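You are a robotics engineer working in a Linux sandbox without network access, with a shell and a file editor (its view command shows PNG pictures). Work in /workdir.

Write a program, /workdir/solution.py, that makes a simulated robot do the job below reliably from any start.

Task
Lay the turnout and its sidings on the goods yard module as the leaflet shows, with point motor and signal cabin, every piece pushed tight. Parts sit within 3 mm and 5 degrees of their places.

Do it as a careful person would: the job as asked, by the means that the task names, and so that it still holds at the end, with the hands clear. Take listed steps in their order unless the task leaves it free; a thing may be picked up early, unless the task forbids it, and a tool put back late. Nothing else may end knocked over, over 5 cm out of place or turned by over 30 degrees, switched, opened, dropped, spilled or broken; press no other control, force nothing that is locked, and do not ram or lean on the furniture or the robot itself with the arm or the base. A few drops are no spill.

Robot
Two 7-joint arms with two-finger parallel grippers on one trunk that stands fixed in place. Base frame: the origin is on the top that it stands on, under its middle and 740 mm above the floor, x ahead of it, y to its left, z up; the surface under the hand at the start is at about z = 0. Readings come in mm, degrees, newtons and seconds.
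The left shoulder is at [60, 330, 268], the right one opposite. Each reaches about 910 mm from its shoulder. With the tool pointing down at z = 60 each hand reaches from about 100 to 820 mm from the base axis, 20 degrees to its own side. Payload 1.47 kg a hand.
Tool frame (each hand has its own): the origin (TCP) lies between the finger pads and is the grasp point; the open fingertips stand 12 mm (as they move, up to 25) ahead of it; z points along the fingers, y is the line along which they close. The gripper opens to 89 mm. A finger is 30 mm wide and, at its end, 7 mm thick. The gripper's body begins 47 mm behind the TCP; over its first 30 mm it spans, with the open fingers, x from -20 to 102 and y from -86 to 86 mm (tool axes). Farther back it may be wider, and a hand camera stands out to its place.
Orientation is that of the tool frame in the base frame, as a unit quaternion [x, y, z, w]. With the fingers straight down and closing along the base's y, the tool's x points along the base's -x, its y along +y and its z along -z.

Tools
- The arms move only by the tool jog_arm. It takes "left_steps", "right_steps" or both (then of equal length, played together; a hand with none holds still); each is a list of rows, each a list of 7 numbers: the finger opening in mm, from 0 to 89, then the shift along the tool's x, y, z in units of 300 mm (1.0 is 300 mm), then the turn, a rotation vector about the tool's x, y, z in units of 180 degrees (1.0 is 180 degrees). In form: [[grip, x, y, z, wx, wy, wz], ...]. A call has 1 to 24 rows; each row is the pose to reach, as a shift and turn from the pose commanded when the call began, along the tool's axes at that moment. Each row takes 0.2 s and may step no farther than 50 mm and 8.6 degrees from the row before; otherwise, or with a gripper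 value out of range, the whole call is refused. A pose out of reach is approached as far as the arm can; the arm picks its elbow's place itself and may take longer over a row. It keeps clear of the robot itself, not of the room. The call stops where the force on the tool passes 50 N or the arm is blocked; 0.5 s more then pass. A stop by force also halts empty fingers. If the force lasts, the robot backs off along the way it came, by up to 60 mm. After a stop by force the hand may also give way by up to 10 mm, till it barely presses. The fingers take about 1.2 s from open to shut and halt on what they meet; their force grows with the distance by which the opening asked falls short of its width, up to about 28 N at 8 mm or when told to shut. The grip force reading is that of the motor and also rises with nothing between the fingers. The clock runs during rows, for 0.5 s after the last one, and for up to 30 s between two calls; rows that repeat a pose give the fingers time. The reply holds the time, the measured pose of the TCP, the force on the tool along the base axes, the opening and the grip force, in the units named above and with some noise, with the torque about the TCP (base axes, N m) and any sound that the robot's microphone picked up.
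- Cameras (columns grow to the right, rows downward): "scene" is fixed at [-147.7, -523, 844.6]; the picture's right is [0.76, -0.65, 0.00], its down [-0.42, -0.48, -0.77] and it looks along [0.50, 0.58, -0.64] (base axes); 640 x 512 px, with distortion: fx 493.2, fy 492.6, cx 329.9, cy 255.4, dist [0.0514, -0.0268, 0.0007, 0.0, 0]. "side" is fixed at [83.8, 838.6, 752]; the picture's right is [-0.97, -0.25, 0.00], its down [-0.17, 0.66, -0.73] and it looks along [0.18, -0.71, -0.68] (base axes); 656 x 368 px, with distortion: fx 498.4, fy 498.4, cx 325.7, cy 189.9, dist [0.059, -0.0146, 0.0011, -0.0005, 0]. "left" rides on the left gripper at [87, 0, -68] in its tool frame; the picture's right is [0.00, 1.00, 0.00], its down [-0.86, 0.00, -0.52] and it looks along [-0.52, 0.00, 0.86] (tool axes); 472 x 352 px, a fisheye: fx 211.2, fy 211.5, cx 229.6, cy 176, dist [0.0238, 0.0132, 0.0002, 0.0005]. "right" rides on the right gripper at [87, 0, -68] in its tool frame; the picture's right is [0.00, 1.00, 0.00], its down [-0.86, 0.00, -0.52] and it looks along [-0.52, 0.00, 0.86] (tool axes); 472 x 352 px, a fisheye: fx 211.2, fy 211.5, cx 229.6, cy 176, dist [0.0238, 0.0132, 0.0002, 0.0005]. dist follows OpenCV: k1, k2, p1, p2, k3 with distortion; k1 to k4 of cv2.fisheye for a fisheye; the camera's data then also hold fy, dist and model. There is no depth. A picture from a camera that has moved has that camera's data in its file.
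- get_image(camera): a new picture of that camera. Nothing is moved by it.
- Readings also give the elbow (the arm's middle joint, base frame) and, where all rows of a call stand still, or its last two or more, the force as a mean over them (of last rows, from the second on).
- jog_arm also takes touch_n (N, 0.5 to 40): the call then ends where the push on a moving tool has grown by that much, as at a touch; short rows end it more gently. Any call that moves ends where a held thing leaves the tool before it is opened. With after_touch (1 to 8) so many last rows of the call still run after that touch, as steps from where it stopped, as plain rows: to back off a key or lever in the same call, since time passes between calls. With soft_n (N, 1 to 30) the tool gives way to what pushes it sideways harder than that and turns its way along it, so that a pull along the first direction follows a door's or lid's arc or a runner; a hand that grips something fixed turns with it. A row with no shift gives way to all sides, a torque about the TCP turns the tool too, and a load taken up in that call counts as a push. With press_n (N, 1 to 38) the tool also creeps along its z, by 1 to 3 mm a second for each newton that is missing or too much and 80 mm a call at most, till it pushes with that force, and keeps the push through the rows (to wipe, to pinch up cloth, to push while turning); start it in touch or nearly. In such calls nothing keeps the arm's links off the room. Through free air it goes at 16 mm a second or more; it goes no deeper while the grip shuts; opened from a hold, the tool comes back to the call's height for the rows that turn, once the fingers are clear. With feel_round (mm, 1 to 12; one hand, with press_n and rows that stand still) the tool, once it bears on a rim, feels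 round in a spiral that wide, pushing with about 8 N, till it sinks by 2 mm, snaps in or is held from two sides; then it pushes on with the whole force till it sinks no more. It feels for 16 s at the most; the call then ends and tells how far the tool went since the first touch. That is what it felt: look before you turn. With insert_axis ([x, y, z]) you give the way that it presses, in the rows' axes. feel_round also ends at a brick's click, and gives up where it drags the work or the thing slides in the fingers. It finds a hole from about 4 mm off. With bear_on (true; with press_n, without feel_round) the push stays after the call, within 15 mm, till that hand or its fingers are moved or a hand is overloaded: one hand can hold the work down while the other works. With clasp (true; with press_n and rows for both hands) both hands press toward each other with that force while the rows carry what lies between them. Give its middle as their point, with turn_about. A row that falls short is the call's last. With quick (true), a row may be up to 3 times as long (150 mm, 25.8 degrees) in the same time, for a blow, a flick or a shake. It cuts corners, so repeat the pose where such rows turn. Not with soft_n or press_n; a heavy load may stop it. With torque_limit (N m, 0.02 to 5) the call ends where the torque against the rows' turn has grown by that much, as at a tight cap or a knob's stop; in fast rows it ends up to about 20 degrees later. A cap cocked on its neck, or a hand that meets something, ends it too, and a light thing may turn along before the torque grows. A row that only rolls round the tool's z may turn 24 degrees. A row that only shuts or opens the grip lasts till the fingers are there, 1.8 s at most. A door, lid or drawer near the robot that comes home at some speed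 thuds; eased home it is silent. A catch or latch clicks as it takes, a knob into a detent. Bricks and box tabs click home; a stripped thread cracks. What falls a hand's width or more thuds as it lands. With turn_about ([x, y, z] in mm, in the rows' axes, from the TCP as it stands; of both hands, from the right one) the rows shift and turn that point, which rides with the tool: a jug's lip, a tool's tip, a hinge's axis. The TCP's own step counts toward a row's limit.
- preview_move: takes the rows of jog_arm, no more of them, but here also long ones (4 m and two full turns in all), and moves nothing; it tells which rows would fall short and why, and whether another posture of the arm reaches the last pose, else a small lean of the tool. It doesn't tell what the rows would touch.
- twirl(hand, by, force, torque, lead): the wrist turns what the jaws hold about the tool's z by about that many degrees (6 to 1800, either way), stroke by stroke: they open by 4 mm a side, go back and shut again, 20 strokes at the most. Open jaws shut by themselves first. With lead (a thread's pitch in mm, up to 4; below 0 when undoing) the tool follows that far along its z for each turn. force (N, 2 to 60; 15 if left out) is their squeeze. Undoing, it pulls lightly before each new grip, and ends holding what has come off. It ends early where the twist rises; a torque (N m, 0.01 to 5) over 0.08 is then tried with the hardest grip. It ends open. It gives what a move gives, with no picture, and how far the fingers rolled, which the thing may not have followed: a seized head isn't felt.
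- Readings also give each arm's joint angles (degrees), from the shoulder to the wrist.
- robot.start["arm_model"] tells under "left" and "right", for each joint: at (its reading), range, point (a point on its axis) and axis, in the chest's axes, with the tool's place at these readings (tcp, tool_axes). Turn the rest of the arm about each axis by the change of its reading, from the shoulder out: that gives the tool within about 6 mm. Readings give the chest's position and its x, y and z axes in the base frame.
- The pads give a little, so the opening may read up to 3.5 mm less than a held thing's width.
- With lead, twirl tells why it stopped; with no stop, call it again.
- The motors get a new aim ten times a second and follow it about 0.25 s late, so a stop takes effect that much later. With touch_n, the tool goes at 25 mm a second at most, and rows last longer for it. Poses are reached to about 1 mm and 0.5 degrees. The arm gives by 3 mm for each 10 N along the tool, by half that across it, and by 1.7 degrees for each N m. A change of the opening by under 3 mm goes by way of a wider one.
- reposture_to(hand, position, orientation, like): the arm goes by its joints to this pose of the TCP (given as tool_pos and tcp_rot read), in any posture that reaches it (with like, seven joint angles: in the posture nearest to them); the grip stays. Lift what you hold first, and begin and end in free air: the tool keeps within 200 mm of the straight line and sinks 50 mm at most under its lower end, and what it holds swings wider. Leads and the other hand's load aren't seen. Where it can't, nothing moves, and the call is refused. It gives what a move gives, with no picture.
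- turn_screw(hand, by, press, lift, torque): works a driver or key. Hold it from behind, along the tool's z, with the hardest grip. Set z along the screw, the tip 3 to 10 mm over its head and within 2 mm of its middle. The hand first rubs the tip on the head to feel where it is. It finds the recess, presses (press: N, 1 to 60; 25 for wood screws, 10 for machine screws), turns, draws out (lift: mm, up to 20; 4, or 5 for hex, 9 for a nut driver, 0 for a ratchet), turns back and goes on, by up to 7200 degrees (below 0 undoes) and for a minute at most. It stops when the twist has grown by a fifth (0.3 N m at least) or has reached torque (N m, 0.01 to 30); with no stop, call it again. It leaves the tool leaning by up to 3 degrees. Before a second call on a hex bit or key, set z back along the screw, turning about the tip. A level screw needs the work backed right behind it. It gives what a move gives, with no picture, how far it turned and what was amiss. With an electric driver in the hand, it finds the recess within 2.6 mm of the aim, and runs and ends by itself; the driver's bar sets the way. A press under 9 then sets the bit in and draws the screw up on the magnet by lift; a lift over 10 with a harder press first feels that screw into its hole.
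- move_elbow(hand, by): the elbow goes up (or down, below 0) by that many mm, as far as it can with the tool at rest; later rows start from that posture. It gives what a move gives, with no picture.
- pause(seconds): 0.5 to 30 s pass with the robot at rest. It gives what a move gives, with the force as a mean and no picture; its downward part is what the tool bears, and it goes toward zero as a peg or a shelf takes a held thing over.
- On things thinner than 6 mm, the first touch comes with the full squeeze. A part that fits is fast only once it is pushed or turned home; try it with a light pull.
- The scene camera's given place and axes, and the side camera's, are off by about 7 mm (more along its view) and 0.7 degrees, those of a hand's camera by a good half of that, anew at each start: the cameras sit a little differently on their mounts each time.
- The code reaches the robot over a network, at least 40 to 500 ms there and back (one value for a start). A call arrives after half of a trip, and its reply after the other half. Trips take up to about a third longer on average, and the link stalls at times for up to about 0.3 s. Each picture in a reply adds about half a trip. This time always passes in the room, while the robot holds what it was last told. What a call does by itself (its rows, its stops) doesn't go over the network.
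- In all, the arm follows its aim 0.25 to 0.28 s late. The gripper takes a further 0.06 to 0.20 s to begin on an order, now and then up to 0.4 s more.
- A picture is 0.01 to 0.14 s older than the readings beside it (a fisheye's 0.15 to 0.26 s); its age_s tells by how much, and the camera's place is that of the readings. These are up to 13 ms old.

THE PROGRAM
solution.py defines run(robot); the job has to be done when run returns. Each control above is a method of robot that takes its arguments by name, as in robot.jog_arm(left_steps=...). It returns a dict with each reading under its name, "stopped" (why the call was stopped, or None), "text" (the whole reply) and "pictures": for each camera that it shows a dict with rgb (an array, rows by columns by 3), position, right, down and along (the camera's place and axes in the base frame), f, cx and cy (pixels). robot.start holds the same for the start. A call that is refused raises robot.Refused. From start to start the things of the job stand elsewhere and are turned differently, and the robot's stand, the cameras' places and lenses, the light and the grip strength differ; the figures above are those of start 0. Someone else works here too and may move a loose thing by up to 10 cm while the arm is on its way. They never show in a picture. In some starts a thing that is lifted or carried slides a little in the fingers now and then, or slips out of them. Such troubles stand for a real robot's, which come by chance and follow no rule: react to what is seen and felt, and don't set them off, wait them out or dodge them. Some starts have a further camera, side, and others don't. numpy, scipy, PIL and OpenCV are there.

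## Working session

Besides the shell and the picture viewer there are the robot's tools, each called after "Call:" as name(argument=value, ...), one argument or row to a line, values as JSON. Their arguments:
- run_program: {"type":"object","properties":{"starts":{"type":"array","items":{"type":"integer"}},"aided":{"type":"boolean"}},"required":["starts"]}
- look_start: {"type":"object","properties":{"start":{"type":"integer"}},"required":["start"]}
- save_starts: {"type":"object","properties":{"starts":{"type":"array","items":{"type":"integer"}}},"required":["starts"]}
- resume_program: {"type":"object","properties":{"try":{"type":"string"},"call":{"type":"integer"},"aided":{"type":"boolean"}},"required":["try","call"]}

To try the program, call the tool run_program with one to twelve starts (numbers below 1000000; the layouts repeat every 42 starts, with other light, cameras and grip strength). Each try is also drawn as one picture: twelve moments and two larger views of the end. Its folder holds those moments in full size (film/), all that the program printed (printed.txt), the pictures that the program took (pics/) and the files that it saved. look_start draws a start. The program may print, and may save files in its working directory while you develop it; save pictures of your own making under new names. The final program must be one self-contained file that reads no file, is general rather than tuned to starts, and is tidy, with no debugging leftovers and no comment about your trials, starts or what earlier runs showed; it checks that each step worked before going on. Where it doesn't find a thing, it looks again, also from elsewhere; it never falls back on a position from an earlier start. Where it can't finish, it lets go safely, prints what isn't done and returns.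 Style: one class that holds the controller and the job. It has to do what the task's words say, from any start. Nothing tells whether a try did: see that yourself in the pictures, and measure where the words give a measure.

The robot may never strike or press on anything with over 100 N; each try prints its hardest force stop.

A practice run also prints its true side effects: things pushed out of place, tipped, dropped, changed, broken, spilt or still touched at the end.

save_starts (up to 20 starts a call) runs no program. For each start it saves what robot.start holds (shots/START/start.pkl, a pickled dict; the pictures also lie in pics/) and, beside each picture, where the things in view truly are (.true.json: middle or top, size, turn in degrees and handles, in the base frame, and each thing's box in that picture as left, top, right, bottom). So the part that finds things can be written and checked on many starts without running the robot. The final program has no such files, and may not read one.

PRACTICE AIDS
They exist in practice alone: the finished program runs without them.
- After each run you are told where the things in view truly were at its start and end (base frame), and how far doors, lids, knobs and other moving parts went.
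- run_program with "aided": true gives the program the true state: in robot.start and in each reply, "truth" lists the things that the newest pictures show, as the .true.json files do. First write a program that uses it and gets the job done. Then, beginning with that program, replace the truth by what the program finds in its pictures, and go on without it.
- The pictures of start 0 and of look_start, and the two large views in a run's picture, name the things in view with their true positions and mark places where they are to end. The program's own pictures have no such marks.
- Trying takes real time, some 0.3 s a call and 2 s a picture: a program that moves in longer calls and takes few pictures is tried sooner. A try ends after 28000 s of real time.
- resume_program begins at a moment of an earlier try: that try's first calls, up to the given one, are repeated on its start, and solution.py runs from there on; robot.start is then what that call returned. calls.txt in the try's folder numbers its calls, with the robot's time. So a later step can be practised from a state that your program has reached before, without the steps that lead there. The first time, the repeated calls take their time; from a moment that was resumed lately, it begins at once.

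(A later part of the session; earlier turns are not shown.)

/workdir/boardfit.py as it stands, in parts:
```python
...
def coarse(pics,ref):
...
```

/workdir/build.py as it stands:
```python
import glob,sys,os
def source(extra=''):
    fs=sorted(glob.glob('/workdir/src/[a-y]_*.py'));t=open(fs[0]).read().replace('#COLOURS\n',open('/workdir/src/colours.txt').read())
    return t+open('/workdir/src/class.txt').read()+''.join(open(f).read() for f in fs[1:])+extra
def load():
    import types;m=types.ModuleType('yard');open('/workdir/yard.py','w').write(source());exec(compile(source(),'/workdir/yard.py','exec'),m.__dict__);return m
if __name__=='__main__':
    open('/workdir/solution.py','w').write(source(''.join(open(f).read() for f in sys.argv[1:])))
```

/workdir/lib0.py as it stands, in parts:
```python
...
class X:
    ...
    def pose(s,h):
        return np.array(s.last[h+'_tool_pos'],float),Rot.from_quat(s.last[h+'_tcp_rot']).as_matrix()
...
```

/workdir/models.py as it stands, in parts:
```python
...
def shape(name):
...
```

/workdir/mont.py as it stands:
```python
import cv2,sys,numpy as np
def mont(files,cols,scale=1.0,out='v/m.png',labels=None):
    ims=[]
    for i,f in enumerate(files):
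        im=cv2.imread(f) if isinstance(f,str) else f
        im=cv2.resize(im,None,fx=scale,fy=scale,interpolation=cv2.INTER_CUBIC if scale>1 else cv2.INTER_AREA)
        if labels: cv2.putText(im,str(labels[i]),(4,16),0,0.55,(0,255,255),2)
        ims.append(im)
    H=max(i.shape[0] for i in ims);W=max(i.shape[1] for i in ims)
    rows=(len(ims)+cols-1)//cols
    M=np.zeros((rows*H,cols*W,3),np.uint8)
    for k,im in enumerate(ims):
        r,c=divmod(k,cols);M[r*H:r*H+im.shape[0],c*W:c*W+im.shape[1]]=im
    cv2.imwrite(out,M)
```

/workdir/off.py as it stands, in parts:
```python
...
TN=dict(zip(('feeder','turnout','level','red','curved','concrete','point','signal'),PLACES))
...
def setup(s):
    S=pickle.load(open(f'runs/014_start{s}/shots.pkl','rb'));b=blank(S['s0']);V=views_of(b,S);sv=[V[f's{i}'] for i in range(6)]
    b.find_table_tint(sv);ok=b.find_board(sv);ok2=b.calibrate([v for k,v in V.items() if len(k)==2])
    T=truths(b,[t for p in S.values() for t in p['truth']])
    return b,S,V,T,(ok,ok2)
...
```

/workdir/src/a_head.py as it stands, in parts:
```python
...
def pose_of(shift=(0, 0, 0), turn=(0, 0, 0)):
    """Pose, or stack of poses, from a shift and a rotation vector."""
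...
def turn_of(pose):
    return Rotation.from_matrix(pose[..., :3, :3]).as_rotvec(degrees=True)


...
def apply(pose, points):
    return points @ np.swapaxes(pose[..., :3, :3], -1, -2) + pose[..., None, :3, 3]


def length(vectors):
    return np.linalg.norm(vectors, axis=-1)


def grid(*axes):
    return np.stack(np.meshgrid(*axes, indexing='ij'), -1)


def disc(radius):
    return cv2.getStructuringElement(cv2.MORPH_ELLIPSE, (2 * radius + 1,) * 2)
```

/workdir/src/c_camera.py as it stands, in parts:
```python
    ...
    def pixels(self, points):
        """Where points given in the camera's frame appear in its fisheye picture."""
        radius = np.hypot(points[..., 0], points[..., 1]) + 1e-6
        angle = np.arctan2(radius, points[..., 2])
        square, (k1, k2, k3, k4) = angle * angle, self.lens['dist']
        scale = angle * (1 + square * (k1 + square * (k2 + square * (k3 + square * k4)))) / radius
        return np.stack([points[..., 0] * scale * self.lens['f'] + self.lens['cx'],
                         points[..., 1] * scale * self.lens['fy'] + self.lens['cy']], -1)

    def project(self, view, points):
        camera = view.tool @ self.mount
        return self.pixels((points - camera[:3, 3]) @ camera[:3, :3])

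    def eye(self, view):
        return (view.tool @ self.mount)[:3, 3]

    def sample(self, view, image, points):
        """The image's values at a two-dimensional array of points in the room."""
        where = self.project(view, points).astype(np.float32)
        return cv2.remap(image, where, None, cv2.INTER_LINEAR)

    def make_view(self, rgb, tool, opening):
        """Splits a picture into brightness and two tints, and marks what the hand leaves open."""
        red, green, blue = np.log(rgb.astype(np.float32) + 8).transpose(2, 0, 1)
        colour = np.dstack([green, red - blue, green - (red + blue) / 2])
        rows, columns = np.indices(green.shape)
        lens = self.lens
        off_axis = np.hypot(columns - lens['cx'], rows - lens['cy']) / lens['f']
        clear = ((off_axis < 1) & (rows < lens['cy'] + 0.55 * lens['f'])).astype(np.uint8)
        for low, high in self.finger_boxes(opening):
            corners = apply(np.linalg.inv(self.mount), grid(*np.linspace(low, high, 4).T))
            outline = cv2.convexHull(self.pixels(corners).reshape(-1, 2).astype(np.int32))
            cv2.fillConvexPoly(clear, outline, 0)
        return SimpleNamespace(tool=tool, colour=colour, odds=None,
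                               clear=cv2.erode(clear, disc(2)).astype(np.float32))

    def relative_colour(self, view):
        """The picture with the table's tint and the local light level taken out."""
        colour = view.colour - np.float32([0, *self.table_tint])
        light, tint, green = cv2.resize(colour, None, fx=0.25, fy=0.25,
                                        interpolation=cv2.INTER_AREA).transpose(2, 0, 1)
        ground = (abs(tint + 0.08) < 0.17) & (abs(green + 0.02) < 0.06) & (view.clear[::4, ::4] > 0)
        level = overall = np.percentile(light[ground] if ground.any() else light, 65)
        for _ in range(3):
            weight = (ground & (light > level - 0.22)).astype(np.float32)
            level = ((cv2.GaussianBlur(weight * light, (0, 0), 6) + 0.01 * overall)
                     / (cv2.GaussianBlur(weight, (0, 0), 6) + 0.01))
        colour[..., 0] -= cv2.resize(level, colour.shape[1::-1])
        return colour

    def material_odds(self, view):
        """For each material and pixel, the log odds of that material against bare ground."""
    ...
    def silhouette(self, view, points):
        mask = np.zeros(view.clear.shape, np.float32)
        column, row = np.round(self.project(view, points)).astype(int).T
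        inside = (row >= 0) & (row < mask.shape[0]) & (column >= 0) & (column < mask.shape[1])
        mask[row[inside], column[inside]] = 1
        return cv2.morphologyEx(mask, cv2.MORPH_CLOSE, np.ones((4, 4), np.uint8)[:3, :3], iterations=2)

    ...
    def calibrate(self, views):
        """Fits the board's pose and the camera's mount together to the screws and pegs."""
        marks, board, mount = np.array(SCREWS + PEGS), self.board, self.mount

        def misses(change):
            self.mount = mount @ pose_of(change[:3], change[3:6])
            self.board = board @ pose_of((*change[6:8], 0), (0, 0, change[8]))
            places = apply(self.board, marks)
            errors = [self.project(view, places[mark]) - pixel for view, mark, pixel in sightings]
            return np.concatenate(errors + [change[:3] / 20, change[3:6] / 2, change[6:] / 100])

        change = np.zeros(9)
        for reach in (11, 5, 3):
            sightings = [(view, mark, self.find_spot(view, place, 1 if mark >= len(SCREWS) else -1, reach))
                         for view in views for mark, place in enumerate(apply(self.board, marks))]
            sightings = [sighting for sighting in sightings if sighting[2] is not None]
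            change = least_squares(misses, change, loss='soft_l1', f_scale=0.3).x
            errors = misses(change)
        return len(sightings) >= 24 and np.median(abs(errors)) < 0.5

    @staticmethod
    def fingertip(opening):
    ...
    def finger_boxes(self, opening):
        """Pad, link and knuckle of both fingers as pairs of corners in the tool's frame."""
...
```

View /workdir/v/m.png

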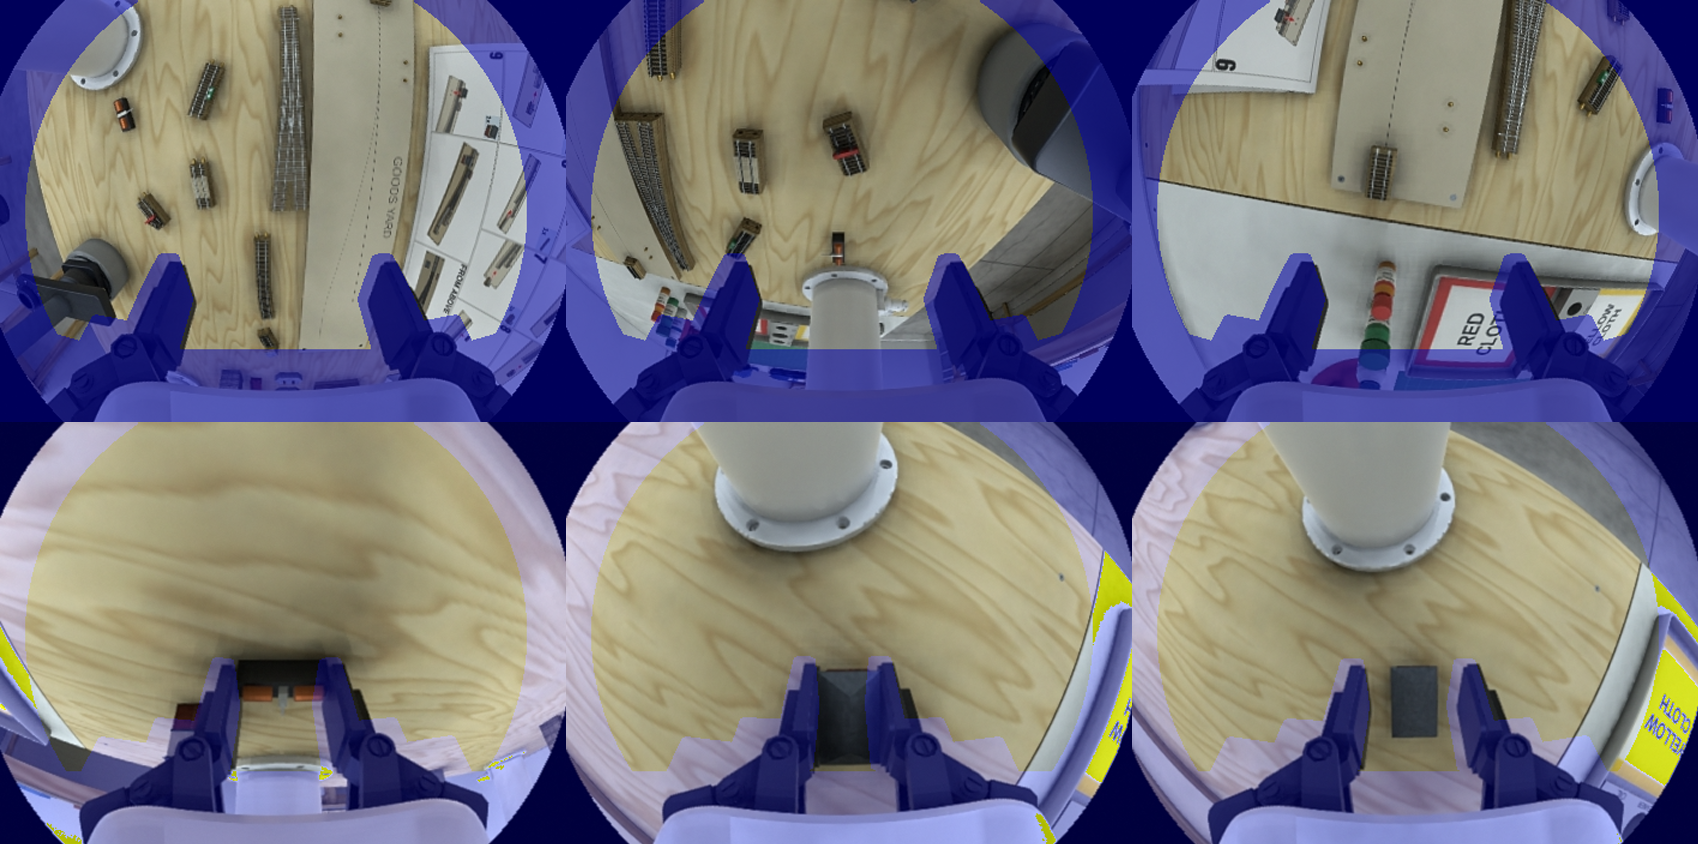

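```bash
cd /workdir; python - <<'EOF'
p='src/c_camera.py';t=open(p).read()
a=t.index('    def make_view');b=t.index('    def relative_colour')
t=t[:a]+'''    def make_view(self, rgb, tool, opening):
        """A picture as brightness and two tints, with the hand's state when it was taken."""
        red, green, blue = np.log(rgb.astype(np.float32) + 8).transpose(2, 0, 1)
        colour = np.dstack([green, red - blue, green - (red + blue) / 2])
        view = SimpleNamespace(tool=tool, opening=opening, colour=colour, odds=None)
        self.mark_clear(view)
        return view

    def mark_clear(self, view):
        """Marks the pixels that show neither the hand nor the rim of the lens."""
        rows, columns = np.indices(view.colour.shape[:2])
        down, right = (rows - self.lens['cy']) / self.lens['f'], (columns - self.lens['cx']) / self.lens['f']
        clear = ((np.hypot(down, right) < 1) & (down < 0.55)).astype(np.uint8)
        for low, high in self.finger_boxes(view.opening):
            corners = apply(np.linalg.inv(self.mount), grid(*np.linspace(low, high, 4).T))
            outline = cv2.convexHull(self.pixels(corners).reshape(-1, 2).astype(np.int32))
            cv2.fillConvexPoly(clear, outline, 0)
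        view.clear = cv2.erode(clear, disc(2)).astype(np.float32)

'''+t[b:]
t=t.replace('''            errors = misses(change)
''','''            errors = misses(change)
        for view in views:
            self.mark_clear(view)
''')
t=t.replace("cv2.morphologyEx(mask, cv2.MORPH_CLOSE, np.ones((4, 4), np.uint8)[:3, :3], iterations=2)","cv2.morphologyEx(mask, cv2.MORPH_CLOSE, np.ones((5, 5), np.uint8))")
open(p,'w').write(t)
EOF
cat > src/d_find.py <<'EOF'
    # ---------------------------------------------------------------- finding the parts

    def evidence(self, view, part):
        """The view's material odds, blanked where the hand or another known part shows."""
        others = [apply(other.pose, other.fine[:, :3]) for other in self.parts.values()
                  if other is not part and other.pose is not None]
        taken = cv2.dilate(self.silhouette(view, np.vstack(others)), disc(1))
        return self.material_odds(view) * (view.clear * (1 - taken))

    def visible(self, part, patches, pose, view):
        """Those patches that face the camera and are not hidden by the part itself."""
        rays = apply(np.linalg.inv(pose), self.eye(view)) - patches[:, :3]
        facing = (rays * patches[:, 3:6]).sum(1) > 0
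        patches, rays = patches[facing], rays[facing] / length(rays[facing])[:, None]
        start = patches[:, :3] + 0.3 * np.sign(patches[:, 3:6]) - part.corner
        cells = (start + np.arange(0.5, 30, 0.8)[:, None, None] * rays) // VOXEL
        cells = np.clip(cells.astype(int), 0, np.array(part.voxels.shape) - 1)
        return patches[~part.voxels[tuple(cells.T)].any(1)]

    def support(self, view, odds, patches, poses):
        """Summed odds under the patches for each pose, and the pixels that they cover."""
        into_camera = np.float32(np.linalg.inv(view.tool @ self.mount) @ poses)
        patches = np.float32(patches)
        places = apply(into_camera, patches[:, :3])
        areas = patches[:, 3:6] @ np.swapaxes(into_camera[:, :3, :3], 1, 2)
        covered = np.maximum(-np.einsum('ijk,ijk->ij', places, areas), 0)
        covered *= self.lens['f'] ** 2 / np.einsum('ijk,ijk->ij', places, places) ** 1.5
        where = self.pixels(places)
        height, width = view.clear.shape
        where = np.clip(where, 0, np.float32([width - 1, height - 1]))
        counted = covered * cv2.remap(view.clear, where, None, cv2.INTER_NEAREST)
        where[..., 1] += height * patches[:, 6]
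        found = cv2.remap(odds.reshape(-1, width), where, None, cv2.INTER_LINEAR)
        return (covered * found).sum(1), counted.sum(1)

    def refine(self, part, pose, sights, spread, frame=None, rough=False):
        """Best pose near a guess, given pairs of a view and its evidence.

        spread tells how far the part may be shifted along and turned about the frame's axes.
        """
        free, mean = np.flatnonzero(spread), np.zeros(6)
        covariance = np.diag(np.square(spread, dtype=float)[free])
        pivot = np.eye(4) if frame is None else frame.copy()
        pivot[:3, 3] = apply(pose, part.middle)[0]
        random = np.random.default_rng(0)

        def moved(change):
            return pivot @ pose_of(change[..., :3], change[..., 3:]) @ np.linalg.inv(pivot) @ pose

        def score(poses):
            return np.sum([self.support(view, odds, patches, poses)
                           for (view, odds), patches in zip(sights, shown)], 0)

        long = len(part.fine) > 12000
        for skin in ([part.coarse] if rough else [part.medium, part.medium if long else part.fine]):
            shown = [self.visible(part, skin, moved(mean), view) for view, _ in sights]
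            for _ in range(3 + 2 * len(free)):
                steps = np.zeros((6 * len(free), 6))
                steps[:, free] = random.multivariate_normal(0 * free, covariance, len(steps))
                steps = np.vstack([steps, -steps])
                best = steps[np.argsort(-score(moved(mean + steps))[0])[:2 * len(free)]]
                mean += best.mean(0)
                covariance = 0.55 * covariance + 0.45 * best[:, free].T @ best[:, free] / len(best)
        total, pixels = score(moved(mean)[None])[:, 0]
        return SimpleNamespace(pose=moved(mean), score=total, quality=total / (pixels + 50))

EOF
cat > train.py <<'EOF'
from off import *
import sys,os
def cases():
    for s in (0,2,5,10,16,22):
        b,S,V,T,ok=setup(s)
        for v in V.values(): b.mark_clear(v)
        yield s,b,V,T
def sights(b,part,V,n=3):
    c=apply(part.pose,part.middle)[0];r=[]
    for k,v in V.items():
        if b.sample(v,v.clear,apply(part.pose,part.coarse[:,:3])[None]).mean()>.9: r.append((length(b.eye(v)-c),k))
    return [k for _,k in sorted(r)[:n]]
if __name__=='__main__':
    D={m:[] for m in MATERIALS};refine=len(sys.argv)>1;rng=np.random.default_rng(0)
    for s,b,V,T in cases():
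        for n,P in T.items(): b.parts[n].pose=P
        b.parts['stub'].pose=b.board@pose_of((16,284.5,12));out=[]
        for n in T:
            part=b.parts[n];ks=sights(b,part,V,4)
            if refine:
                f=b.refine(part,part.pose,[(V[k],b.evidence(V[k],part)) for k in ks[:2]],(1,1,0,0,0,1))
                d=np.linalg.inv(T[n])@f.pose;out.append('%s %4.1f %4.1f %4.1f q%.1f'%(n[:3],*(apply(d,part.middle)[0]-part.middle)[:2],turn_of(d)[2],f.quality));part.pose=f.pose
            for k in ks:
                v=V[k];c=b.relative_colour(v);p=b.visible(part,part.fine,part.pose,v);W=apply(part.pose,p[:,:3]);ray=b.eye(v)-W
                w=((p[:,3:6]@part.pose[:3,:3].T)*ray).sum(1)/length(ray)**3*211**2*b.sample(v,v.clear,W[None])[0]
                col=b.sample(v,c,W[None])[0]
                for m in np.unique(p[:,6]).astype(int): i=p[:,6]==m;D[MATERIALS[m]].append(np.c_[col[i],w[i]*(0.3 if n in('turnout','curve') else 1)])
        for k,v in V.items():
            c=b.relative_colour(v);sil=b.silhouette(v,np.vstack([apply(p.pose,p.fine[:,:3]) for p in b.parts.values()]))
            near=cv2.dilate(sil,disc(9))>0;far=cv2.dilate(sil,disc(1))==0
            bx,by=b.board[:2,3]
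            for m,G in (('table',grid(np.arange(135,bx-66,.7),np.arange(by-280,by+280,.7),[0])),('board',grid(np.arange(bx-60,bx+60,.7),np.arange(by-280,by+280,.7),[12]))):
                G=G.reshape(-1,3);G=G[length(G-b.eye(v))<330]
                reg=(b.silhouette(v,G)>0)&far&(v.clear>0)
                for sel,w in ((reg&near,1),(reg&(rng.random(reg.shape)<.05),1)): D[m].append(np.c_[c[sel],np.full(sel.sum(),w)])
        print(s,' | '.join(out))
    pickle.dump({m:np.vstack(v) for m,v in D.items()},open('col.pkl','wb'))
EOF
cat > fitcol.py <<'EOF'
import pickle,numpy as np,cv2
D=pickle.load(open('col.pkl','rb'));K=dict(table=2,board=2,track=2,block=1,steel=1,concrete=1)
def tfit(X,w,k):
    o=np.argsort(X[:,0]);cw=np.cumsum(w[o])/w.sum();mu=np.array([X[o][(cw>i/k)&(cw<=(i+1)/k)].mean(0) for i in range(k)]);sd=np.tile(X.std(0),(k,1));pi=np.ones(k)/k
    for _ in range(40):
        d=(((X[:,None]-mu)/sd)**2).sum(-1);r=pi/sd.prod(1)/(1+d/6)**4.5;r*=(w/r.sum(1))[:,None];u=r*9/(6+d)
        pi=r.sum(0)/r.sum();mu=(u.T@X)/u.sum(0)[:,None];sd=np.sqrt(np.einsum('nk,nkd->kd',u,(X[:,None]-mu)**2)/r.sum(0)[:,None])
    return pi,mu,np.maximum(sd*1.1,[.05,.02,.012])
out="# Shades of each material: share, mean and spread of log brightness, red against blue and green\n# against both, all relative to the bare table.\nCOLOURS = {\n"
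ims=[]
for m,X in D.items():
    X=X[X[:,3]>0];X=X[np.random.default_rng(0).permutation(len(X))[:60000]]
    pi,mu,sd=tfit(X[:,:3],X[:,3],K.get(m,1))
    rows=['(%s, (%.2f, %.2f, %.3f), (%.2f, %.2f, %.3f))'%('%.1f'%p if len(pi)>1 else '1',*a,*s) for p,a,s in zip(pi,mu,sd)]
    out+="    '%s': [%s],\n"%(m,(',\n'+' '*(len(m)+9)).join(rows))
    H=np.histogram2d(X[:,1],X[:,0],bins=(100,120),range=((-1,1.2),(-2.4,.9)),weights=X[:,3])[0];H=np.log1p(H/H.max()*100)
    im=cv2.resize(cv2.applyColorMap((H/H.max()*255).astype(np.uint8),cv2.COLORMAP_JET)[::-1],None,fx=2,fy=2,interpolation=0);cv2.drawMarker(im,(174,109),(255,255,255),0,400,1);ims.append(im)
open('src/colours.txt','w').write(out+'}\n');print(out)
from mont import mont;mont(ims,6,1.0,labels=list(D))
EOF
python train.py && python fitcol.py >/dev/null && time python train.py r && python fitcol.py
```

```text
0 
2 
5 
10 
16 
22 Traceback (most recent call last):
  File "/workdir/train.py", line 21, in <module>
    f=b.refine(part,part.pose,[(V[k],b.evidence(V[k],part)) for k in ks[:2]],(1,1,0,0,0,1))
  File "/workdir/yard.py", line 419, in refine
    best = steps[np.argsort(-score(moved(mean + steps))[0])[:2 * len(free)]]
                             ~~~~~^^^^^^^^^^^^^^^^^^^^^
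  File "/workdir/yard.py", line 409, in score
    return np.sum([self.support(view, odds, patches, poses)
                   ~~~~~~~~~~~~^^^^^^^^^^^^^^^^^^^^^^^^^^^^
  File "/workdir/yard.py", line 389, in support
    counted = covered * cv2.remap(view.clear, where, None, cv2.INTER_NEAREST)
                        ~~~~~~~~~^^^^^^^^^^^^^^^^^^^^^^^^^^^^^^^^^^^^^^^^^^^^
cv2.error: OpenCV(4.12.0) /io/opencv/modules/imgproc/src/imgwarp.cpp:1821: error: (-215:Assertion failed) ((map1.type() == CV_32FC2 || map1.type() == CV_16SC2) && map2.empty()) || (map1.type() == CV_32FC1 && map2.type() == CV_32FC1) in function 'remap'


real	0m7.544s
user	0m7.510s
sys	0m0.416s
```

View /workdir/v/m.png

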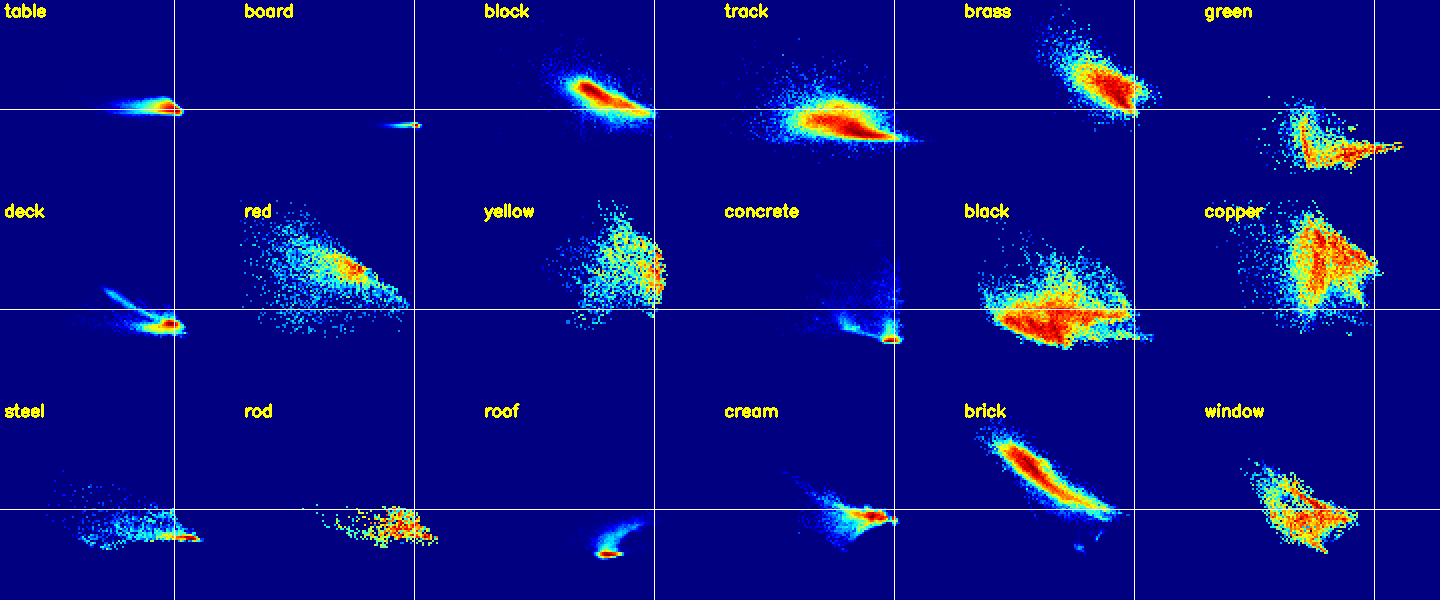

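```bash
cd /workdir; sed -i 's/where = np.clip(where, 0, np.float32(\[width - 1, height - 1\]))/where = np.float32(np.clip(where, 0, (width - 1, height - 1)))/' src/d_find.py; python - <<'EOF'
import pickle
p=pickle.load(open('/workdir/runs/014_start0/shots.pkl','rb'))['s0'];print({k:type(v) for k,v in p.items() if k in('f','fy','dist','cx')},type(p['dist'][0]))
EOF
sed -i "s/square, (k1, k2, k3, k4) = angle \* angle, self.lens\['dist'\]/square, (k1, k2, k3, k4) = angle * angle, map(float, self.lens['dist'])/" src/c_camera.py
time python train.py r && python fitcol.py
```

```text
{'f': <class 'float'>, 'cx': <class 'float'>, 'fy': <class 'float'>, 'dist': <class 'numpy.ndarray'>} <class 'numpy.float64'>
0 fee  0.9  0.1  0.4 q2.3 | tur  0.6  1.9  0.6 q2.4 | lev  0.5 -1.2 -0.0 q2.3 | red  1.2 -0.1 -0.2 q2.3 | cur  2.3 -0.2  1.7 q2.3 | con  1.0 -1.2  0.4 q2.2 | poi -0.5  0.1 -0.2 q2.6 | sig  0.7 -0.6 -0.3 q2.6
2 fee  1.3 -0.1 -0.1 q2.4 | tur  1.2  2.1 -0.0 q2.3 | lev  0.1  0.3 -0.1 q2.1 | red  0.4  0.2  0.1 q2.2 | cur  1.3  1.6 -0.1 q2.0 | con  0.2 -0.1 -0.4 q2.2 | poi -1.2  0.2  0.3 q2.5 | sig  0.3  0.1 -0.4 q2.7
5 fee  0.8  0.8  0.4 q2.3 | tur  0.4  1.9 -0.4 q2.4 | lev -0.9 -0.3  0.0 q2.4 | red  0.6 -0.2 -0.5 q2.4 | cur  0.1 -0.2  0.5 q2.0 | con  0.9 -0.3 -1.1 q2.4 | poi  0.4 -0.5  0.0 q2.7 | sig -0.4  0.1 -0.5 q2.6
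10 fee  0.6  0.3  1.0 q2.4 | tur  0.3 -0.4  0.2 q2.4 | lev  0.2 -0.1  0.1 q2.3 | red  0.2  0.2 -0.5 q2.3 | cur -0.4 -0.7  0.9 q2.1 | con  0.4 -0.3 -0.4 q2.3 | poi -0.5  0.4 -0.7 q2.7 | sig  0.1 -0.1  0.4 q2.5
16 fee  0.8 -0.1  0.3 q2.2 | tur  1.9  0.5 -0.3 q2.4 | lev  0.3 -0.8 -0.4 q2.4 | red -0.3 -0.2  0.2 q2.3 | cur  0.7  0.0  0.5 q2.2 | con  0.3 -0.9 -0.7 q2.4 | poi  0.3 -0.2 -0.2 q2.6 | sig -1.0 -0.3 -0.2 q2.6
22 fee -0.3  0.1  0.1 q2.3 | tur  0.7 -0.3  0.0 q2.3 | lev -0.7 -0.3  0.0 q2.3 | red -0.9  0.4 -0.3 q2.3 | cur  0.8 -0.9  1.1 q2.1 | con  0.7 -0.8  0.0 q2.2 | poi -0.1  0.4  0.4 q2.7 | sig -0.2  0.4  0.1 q2.6
# Shades of each material: share, mean and spread of log brightness, red against blue and green
# against both, all relative to the bare table.
COLOURS = {
    'table': [(0.6, (-0.20, 0.02, -0.003), (0.16, 0.04, 0.012)),
              (0.4, (-0.02, -0.01, -0.002), (0.06, 0.02, 0.012))],
    'board': [(0.3, (-0.14, -0.18, -0.044), (0.11, 0.02, 0.012)),
              (0.7, (0.02, -0.18, -0.043), (0.05, 0.02, 0.012))],
    'block': [(1, (-0.73, 0.13, 0.017), (0.23, 0.10, 0.023))],
    'track': [(0.6, (-0.86, -0.10, -0.030), (0.27, 0.09, 0.025)),
              (0.4, (-0.49, -0.26, -0.062), (0.23, 0.05, 0.012))],
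    'brass': [(1, (-0.34, 0.24, 0.061), (0.24, 0.13, 0.038))],
    'green': [(1, (-0.58, -0.41, 0.252), (0.36, 0.17, 0.154))],
    'deck': [(1, (-0.11, -0.17, -0.039), (0.15, 0.05, 0.012))],
    'red': [(1, (-1.04, 0.43, -0.374), (0.35, 0.16, 0.102))],
    'yellow': [(1, (-0.19, 0.43, 0.146), (0.28, 0.21, 0.076))],
    'concrete': [(1, (-0.11, -0.30, -0.064), (0.18, 0.08, 0.017))],
    'black': [(1, (-1.09, -0.10, -0.061), (0.41, 0.16, 0.052))],
    'copper': [(1, (-0.66, 0.54, -0.107), (0.30, 0.21, 0.027))],
    'steel': [(1, (-0.04, -0.30, -0.071), (0.35, 0.06, 0.012))],
    'rod': [(1, (-0.20, -0.21, -0.053), (0.24, 0.09, 0.019))],
    'roof': [(1, (-0.63, -0.48, -0.096), (0.08, 0.05, 0.012))],
    'cream': [(1, (-0.33, -0.09, -0.020), (0.18, 0.05, 0.015))],
    'brick': [(1, (-1.36, 0.41, -0.165), (0.27, 0.18, 0.081))],
    'window': [(1, (-0.90, -0.07, -0.022), (0.26, 0.15, 0.030))],

real	1m17.786s
user	1m27.829s
sys	0m1.559s
```

```bash
cd /workdir; cat > show.py <<'EOF'
from off import *
from mont import mont
PAL=np.random.default_rng(3).integers(60,255,(20,3))
def panel(b,v,rgb,part,pose,h=45,s=4):
    u,w=b.project(v,apply(pose,part.middle)[0]).round().astype(int)
    cut=lambda im:cv2.resize(cv2.getRectSubPix(np.ascontiguousarray(im),(2*h+1,2*h+1),(float(u),float(w))),None,fx=s,fy=s,interpolation=cv2.INTER_CUBIC)
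    a=np.clip(cut(rgb[...,::-1])*(150/np.percentile(rgb,70)),0,255).astype(np.uint8)
    ms=np.unique(part.fine[:,6]).astype(int);o=b.material_odds(v)[ms].max(0)
    c=cv2.applyColorMap(cut(((o+3)/6*255).astype(np.uint8)),cv2.COLORMAP_JET)
    p=b.visible(part,part.fine,pose,v);q=(b.project(v,apply(pose,p[:,:3]))-[u-h,w-h]+.5)*s-.5
    lab=np.zeros(a.shape[:2],np.uint8)
    for (x,y),m in zip(q,p[:,6]): cv2.circle(lab,(int(round(x)),int(round(y))),1,1,-1)
    lab=cv2.erode(cv2.morphologyEx(lab,cv2.MORPH_CLOSE,disc(6)),disc(0));cs=cv2.findContours(lab,cv2.RETR_EXTERNAL,cv2.CHAIN_APPROX_NONE)[0]
    cv2.drawContours(a,cs,-1,(255,0,255),1);cv2.drawContours(c,cs,-1,(255,255,255),1)
    return np.hstack([a,c])
if __name__=='__main__':
    ims=[]
    for s in (2,16):
        b,S,V,T,ok=setup(s)
        for v in V.values(): b.mark_clear(v)
        for n,P in T.items(): b.parts[n].pose=P
        for k in ('feeder','curved','concrete','point'):
            part=b.parts[TN[k]];t=time.time();e=b.evidence(V[k],part);t1=time.time();f=b.refine(part,part.pose,[(V[k],e)],(1,1,0,0,0,1));print(t1-t,time.time()-t1)
            ims.append(panel(b,V[k],S[k]['rgb'],part,f.pose))
    mont(ims,2,1.0)
EOF
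python show.py
```

```text
0.22580790519714355 0.14993929862976074
0.2589449882507324 0.13692855834960938
0.2360057830810547 0.14551019668579102
0.26049232482910156 0.09241008758544922
0.21798419952392578 0.2280750274658203
0.2308342456817627 0.15737295150756836
0.2098369598388672 0.11699485778808594
0.20994210243225098 0.09391570091247559
```

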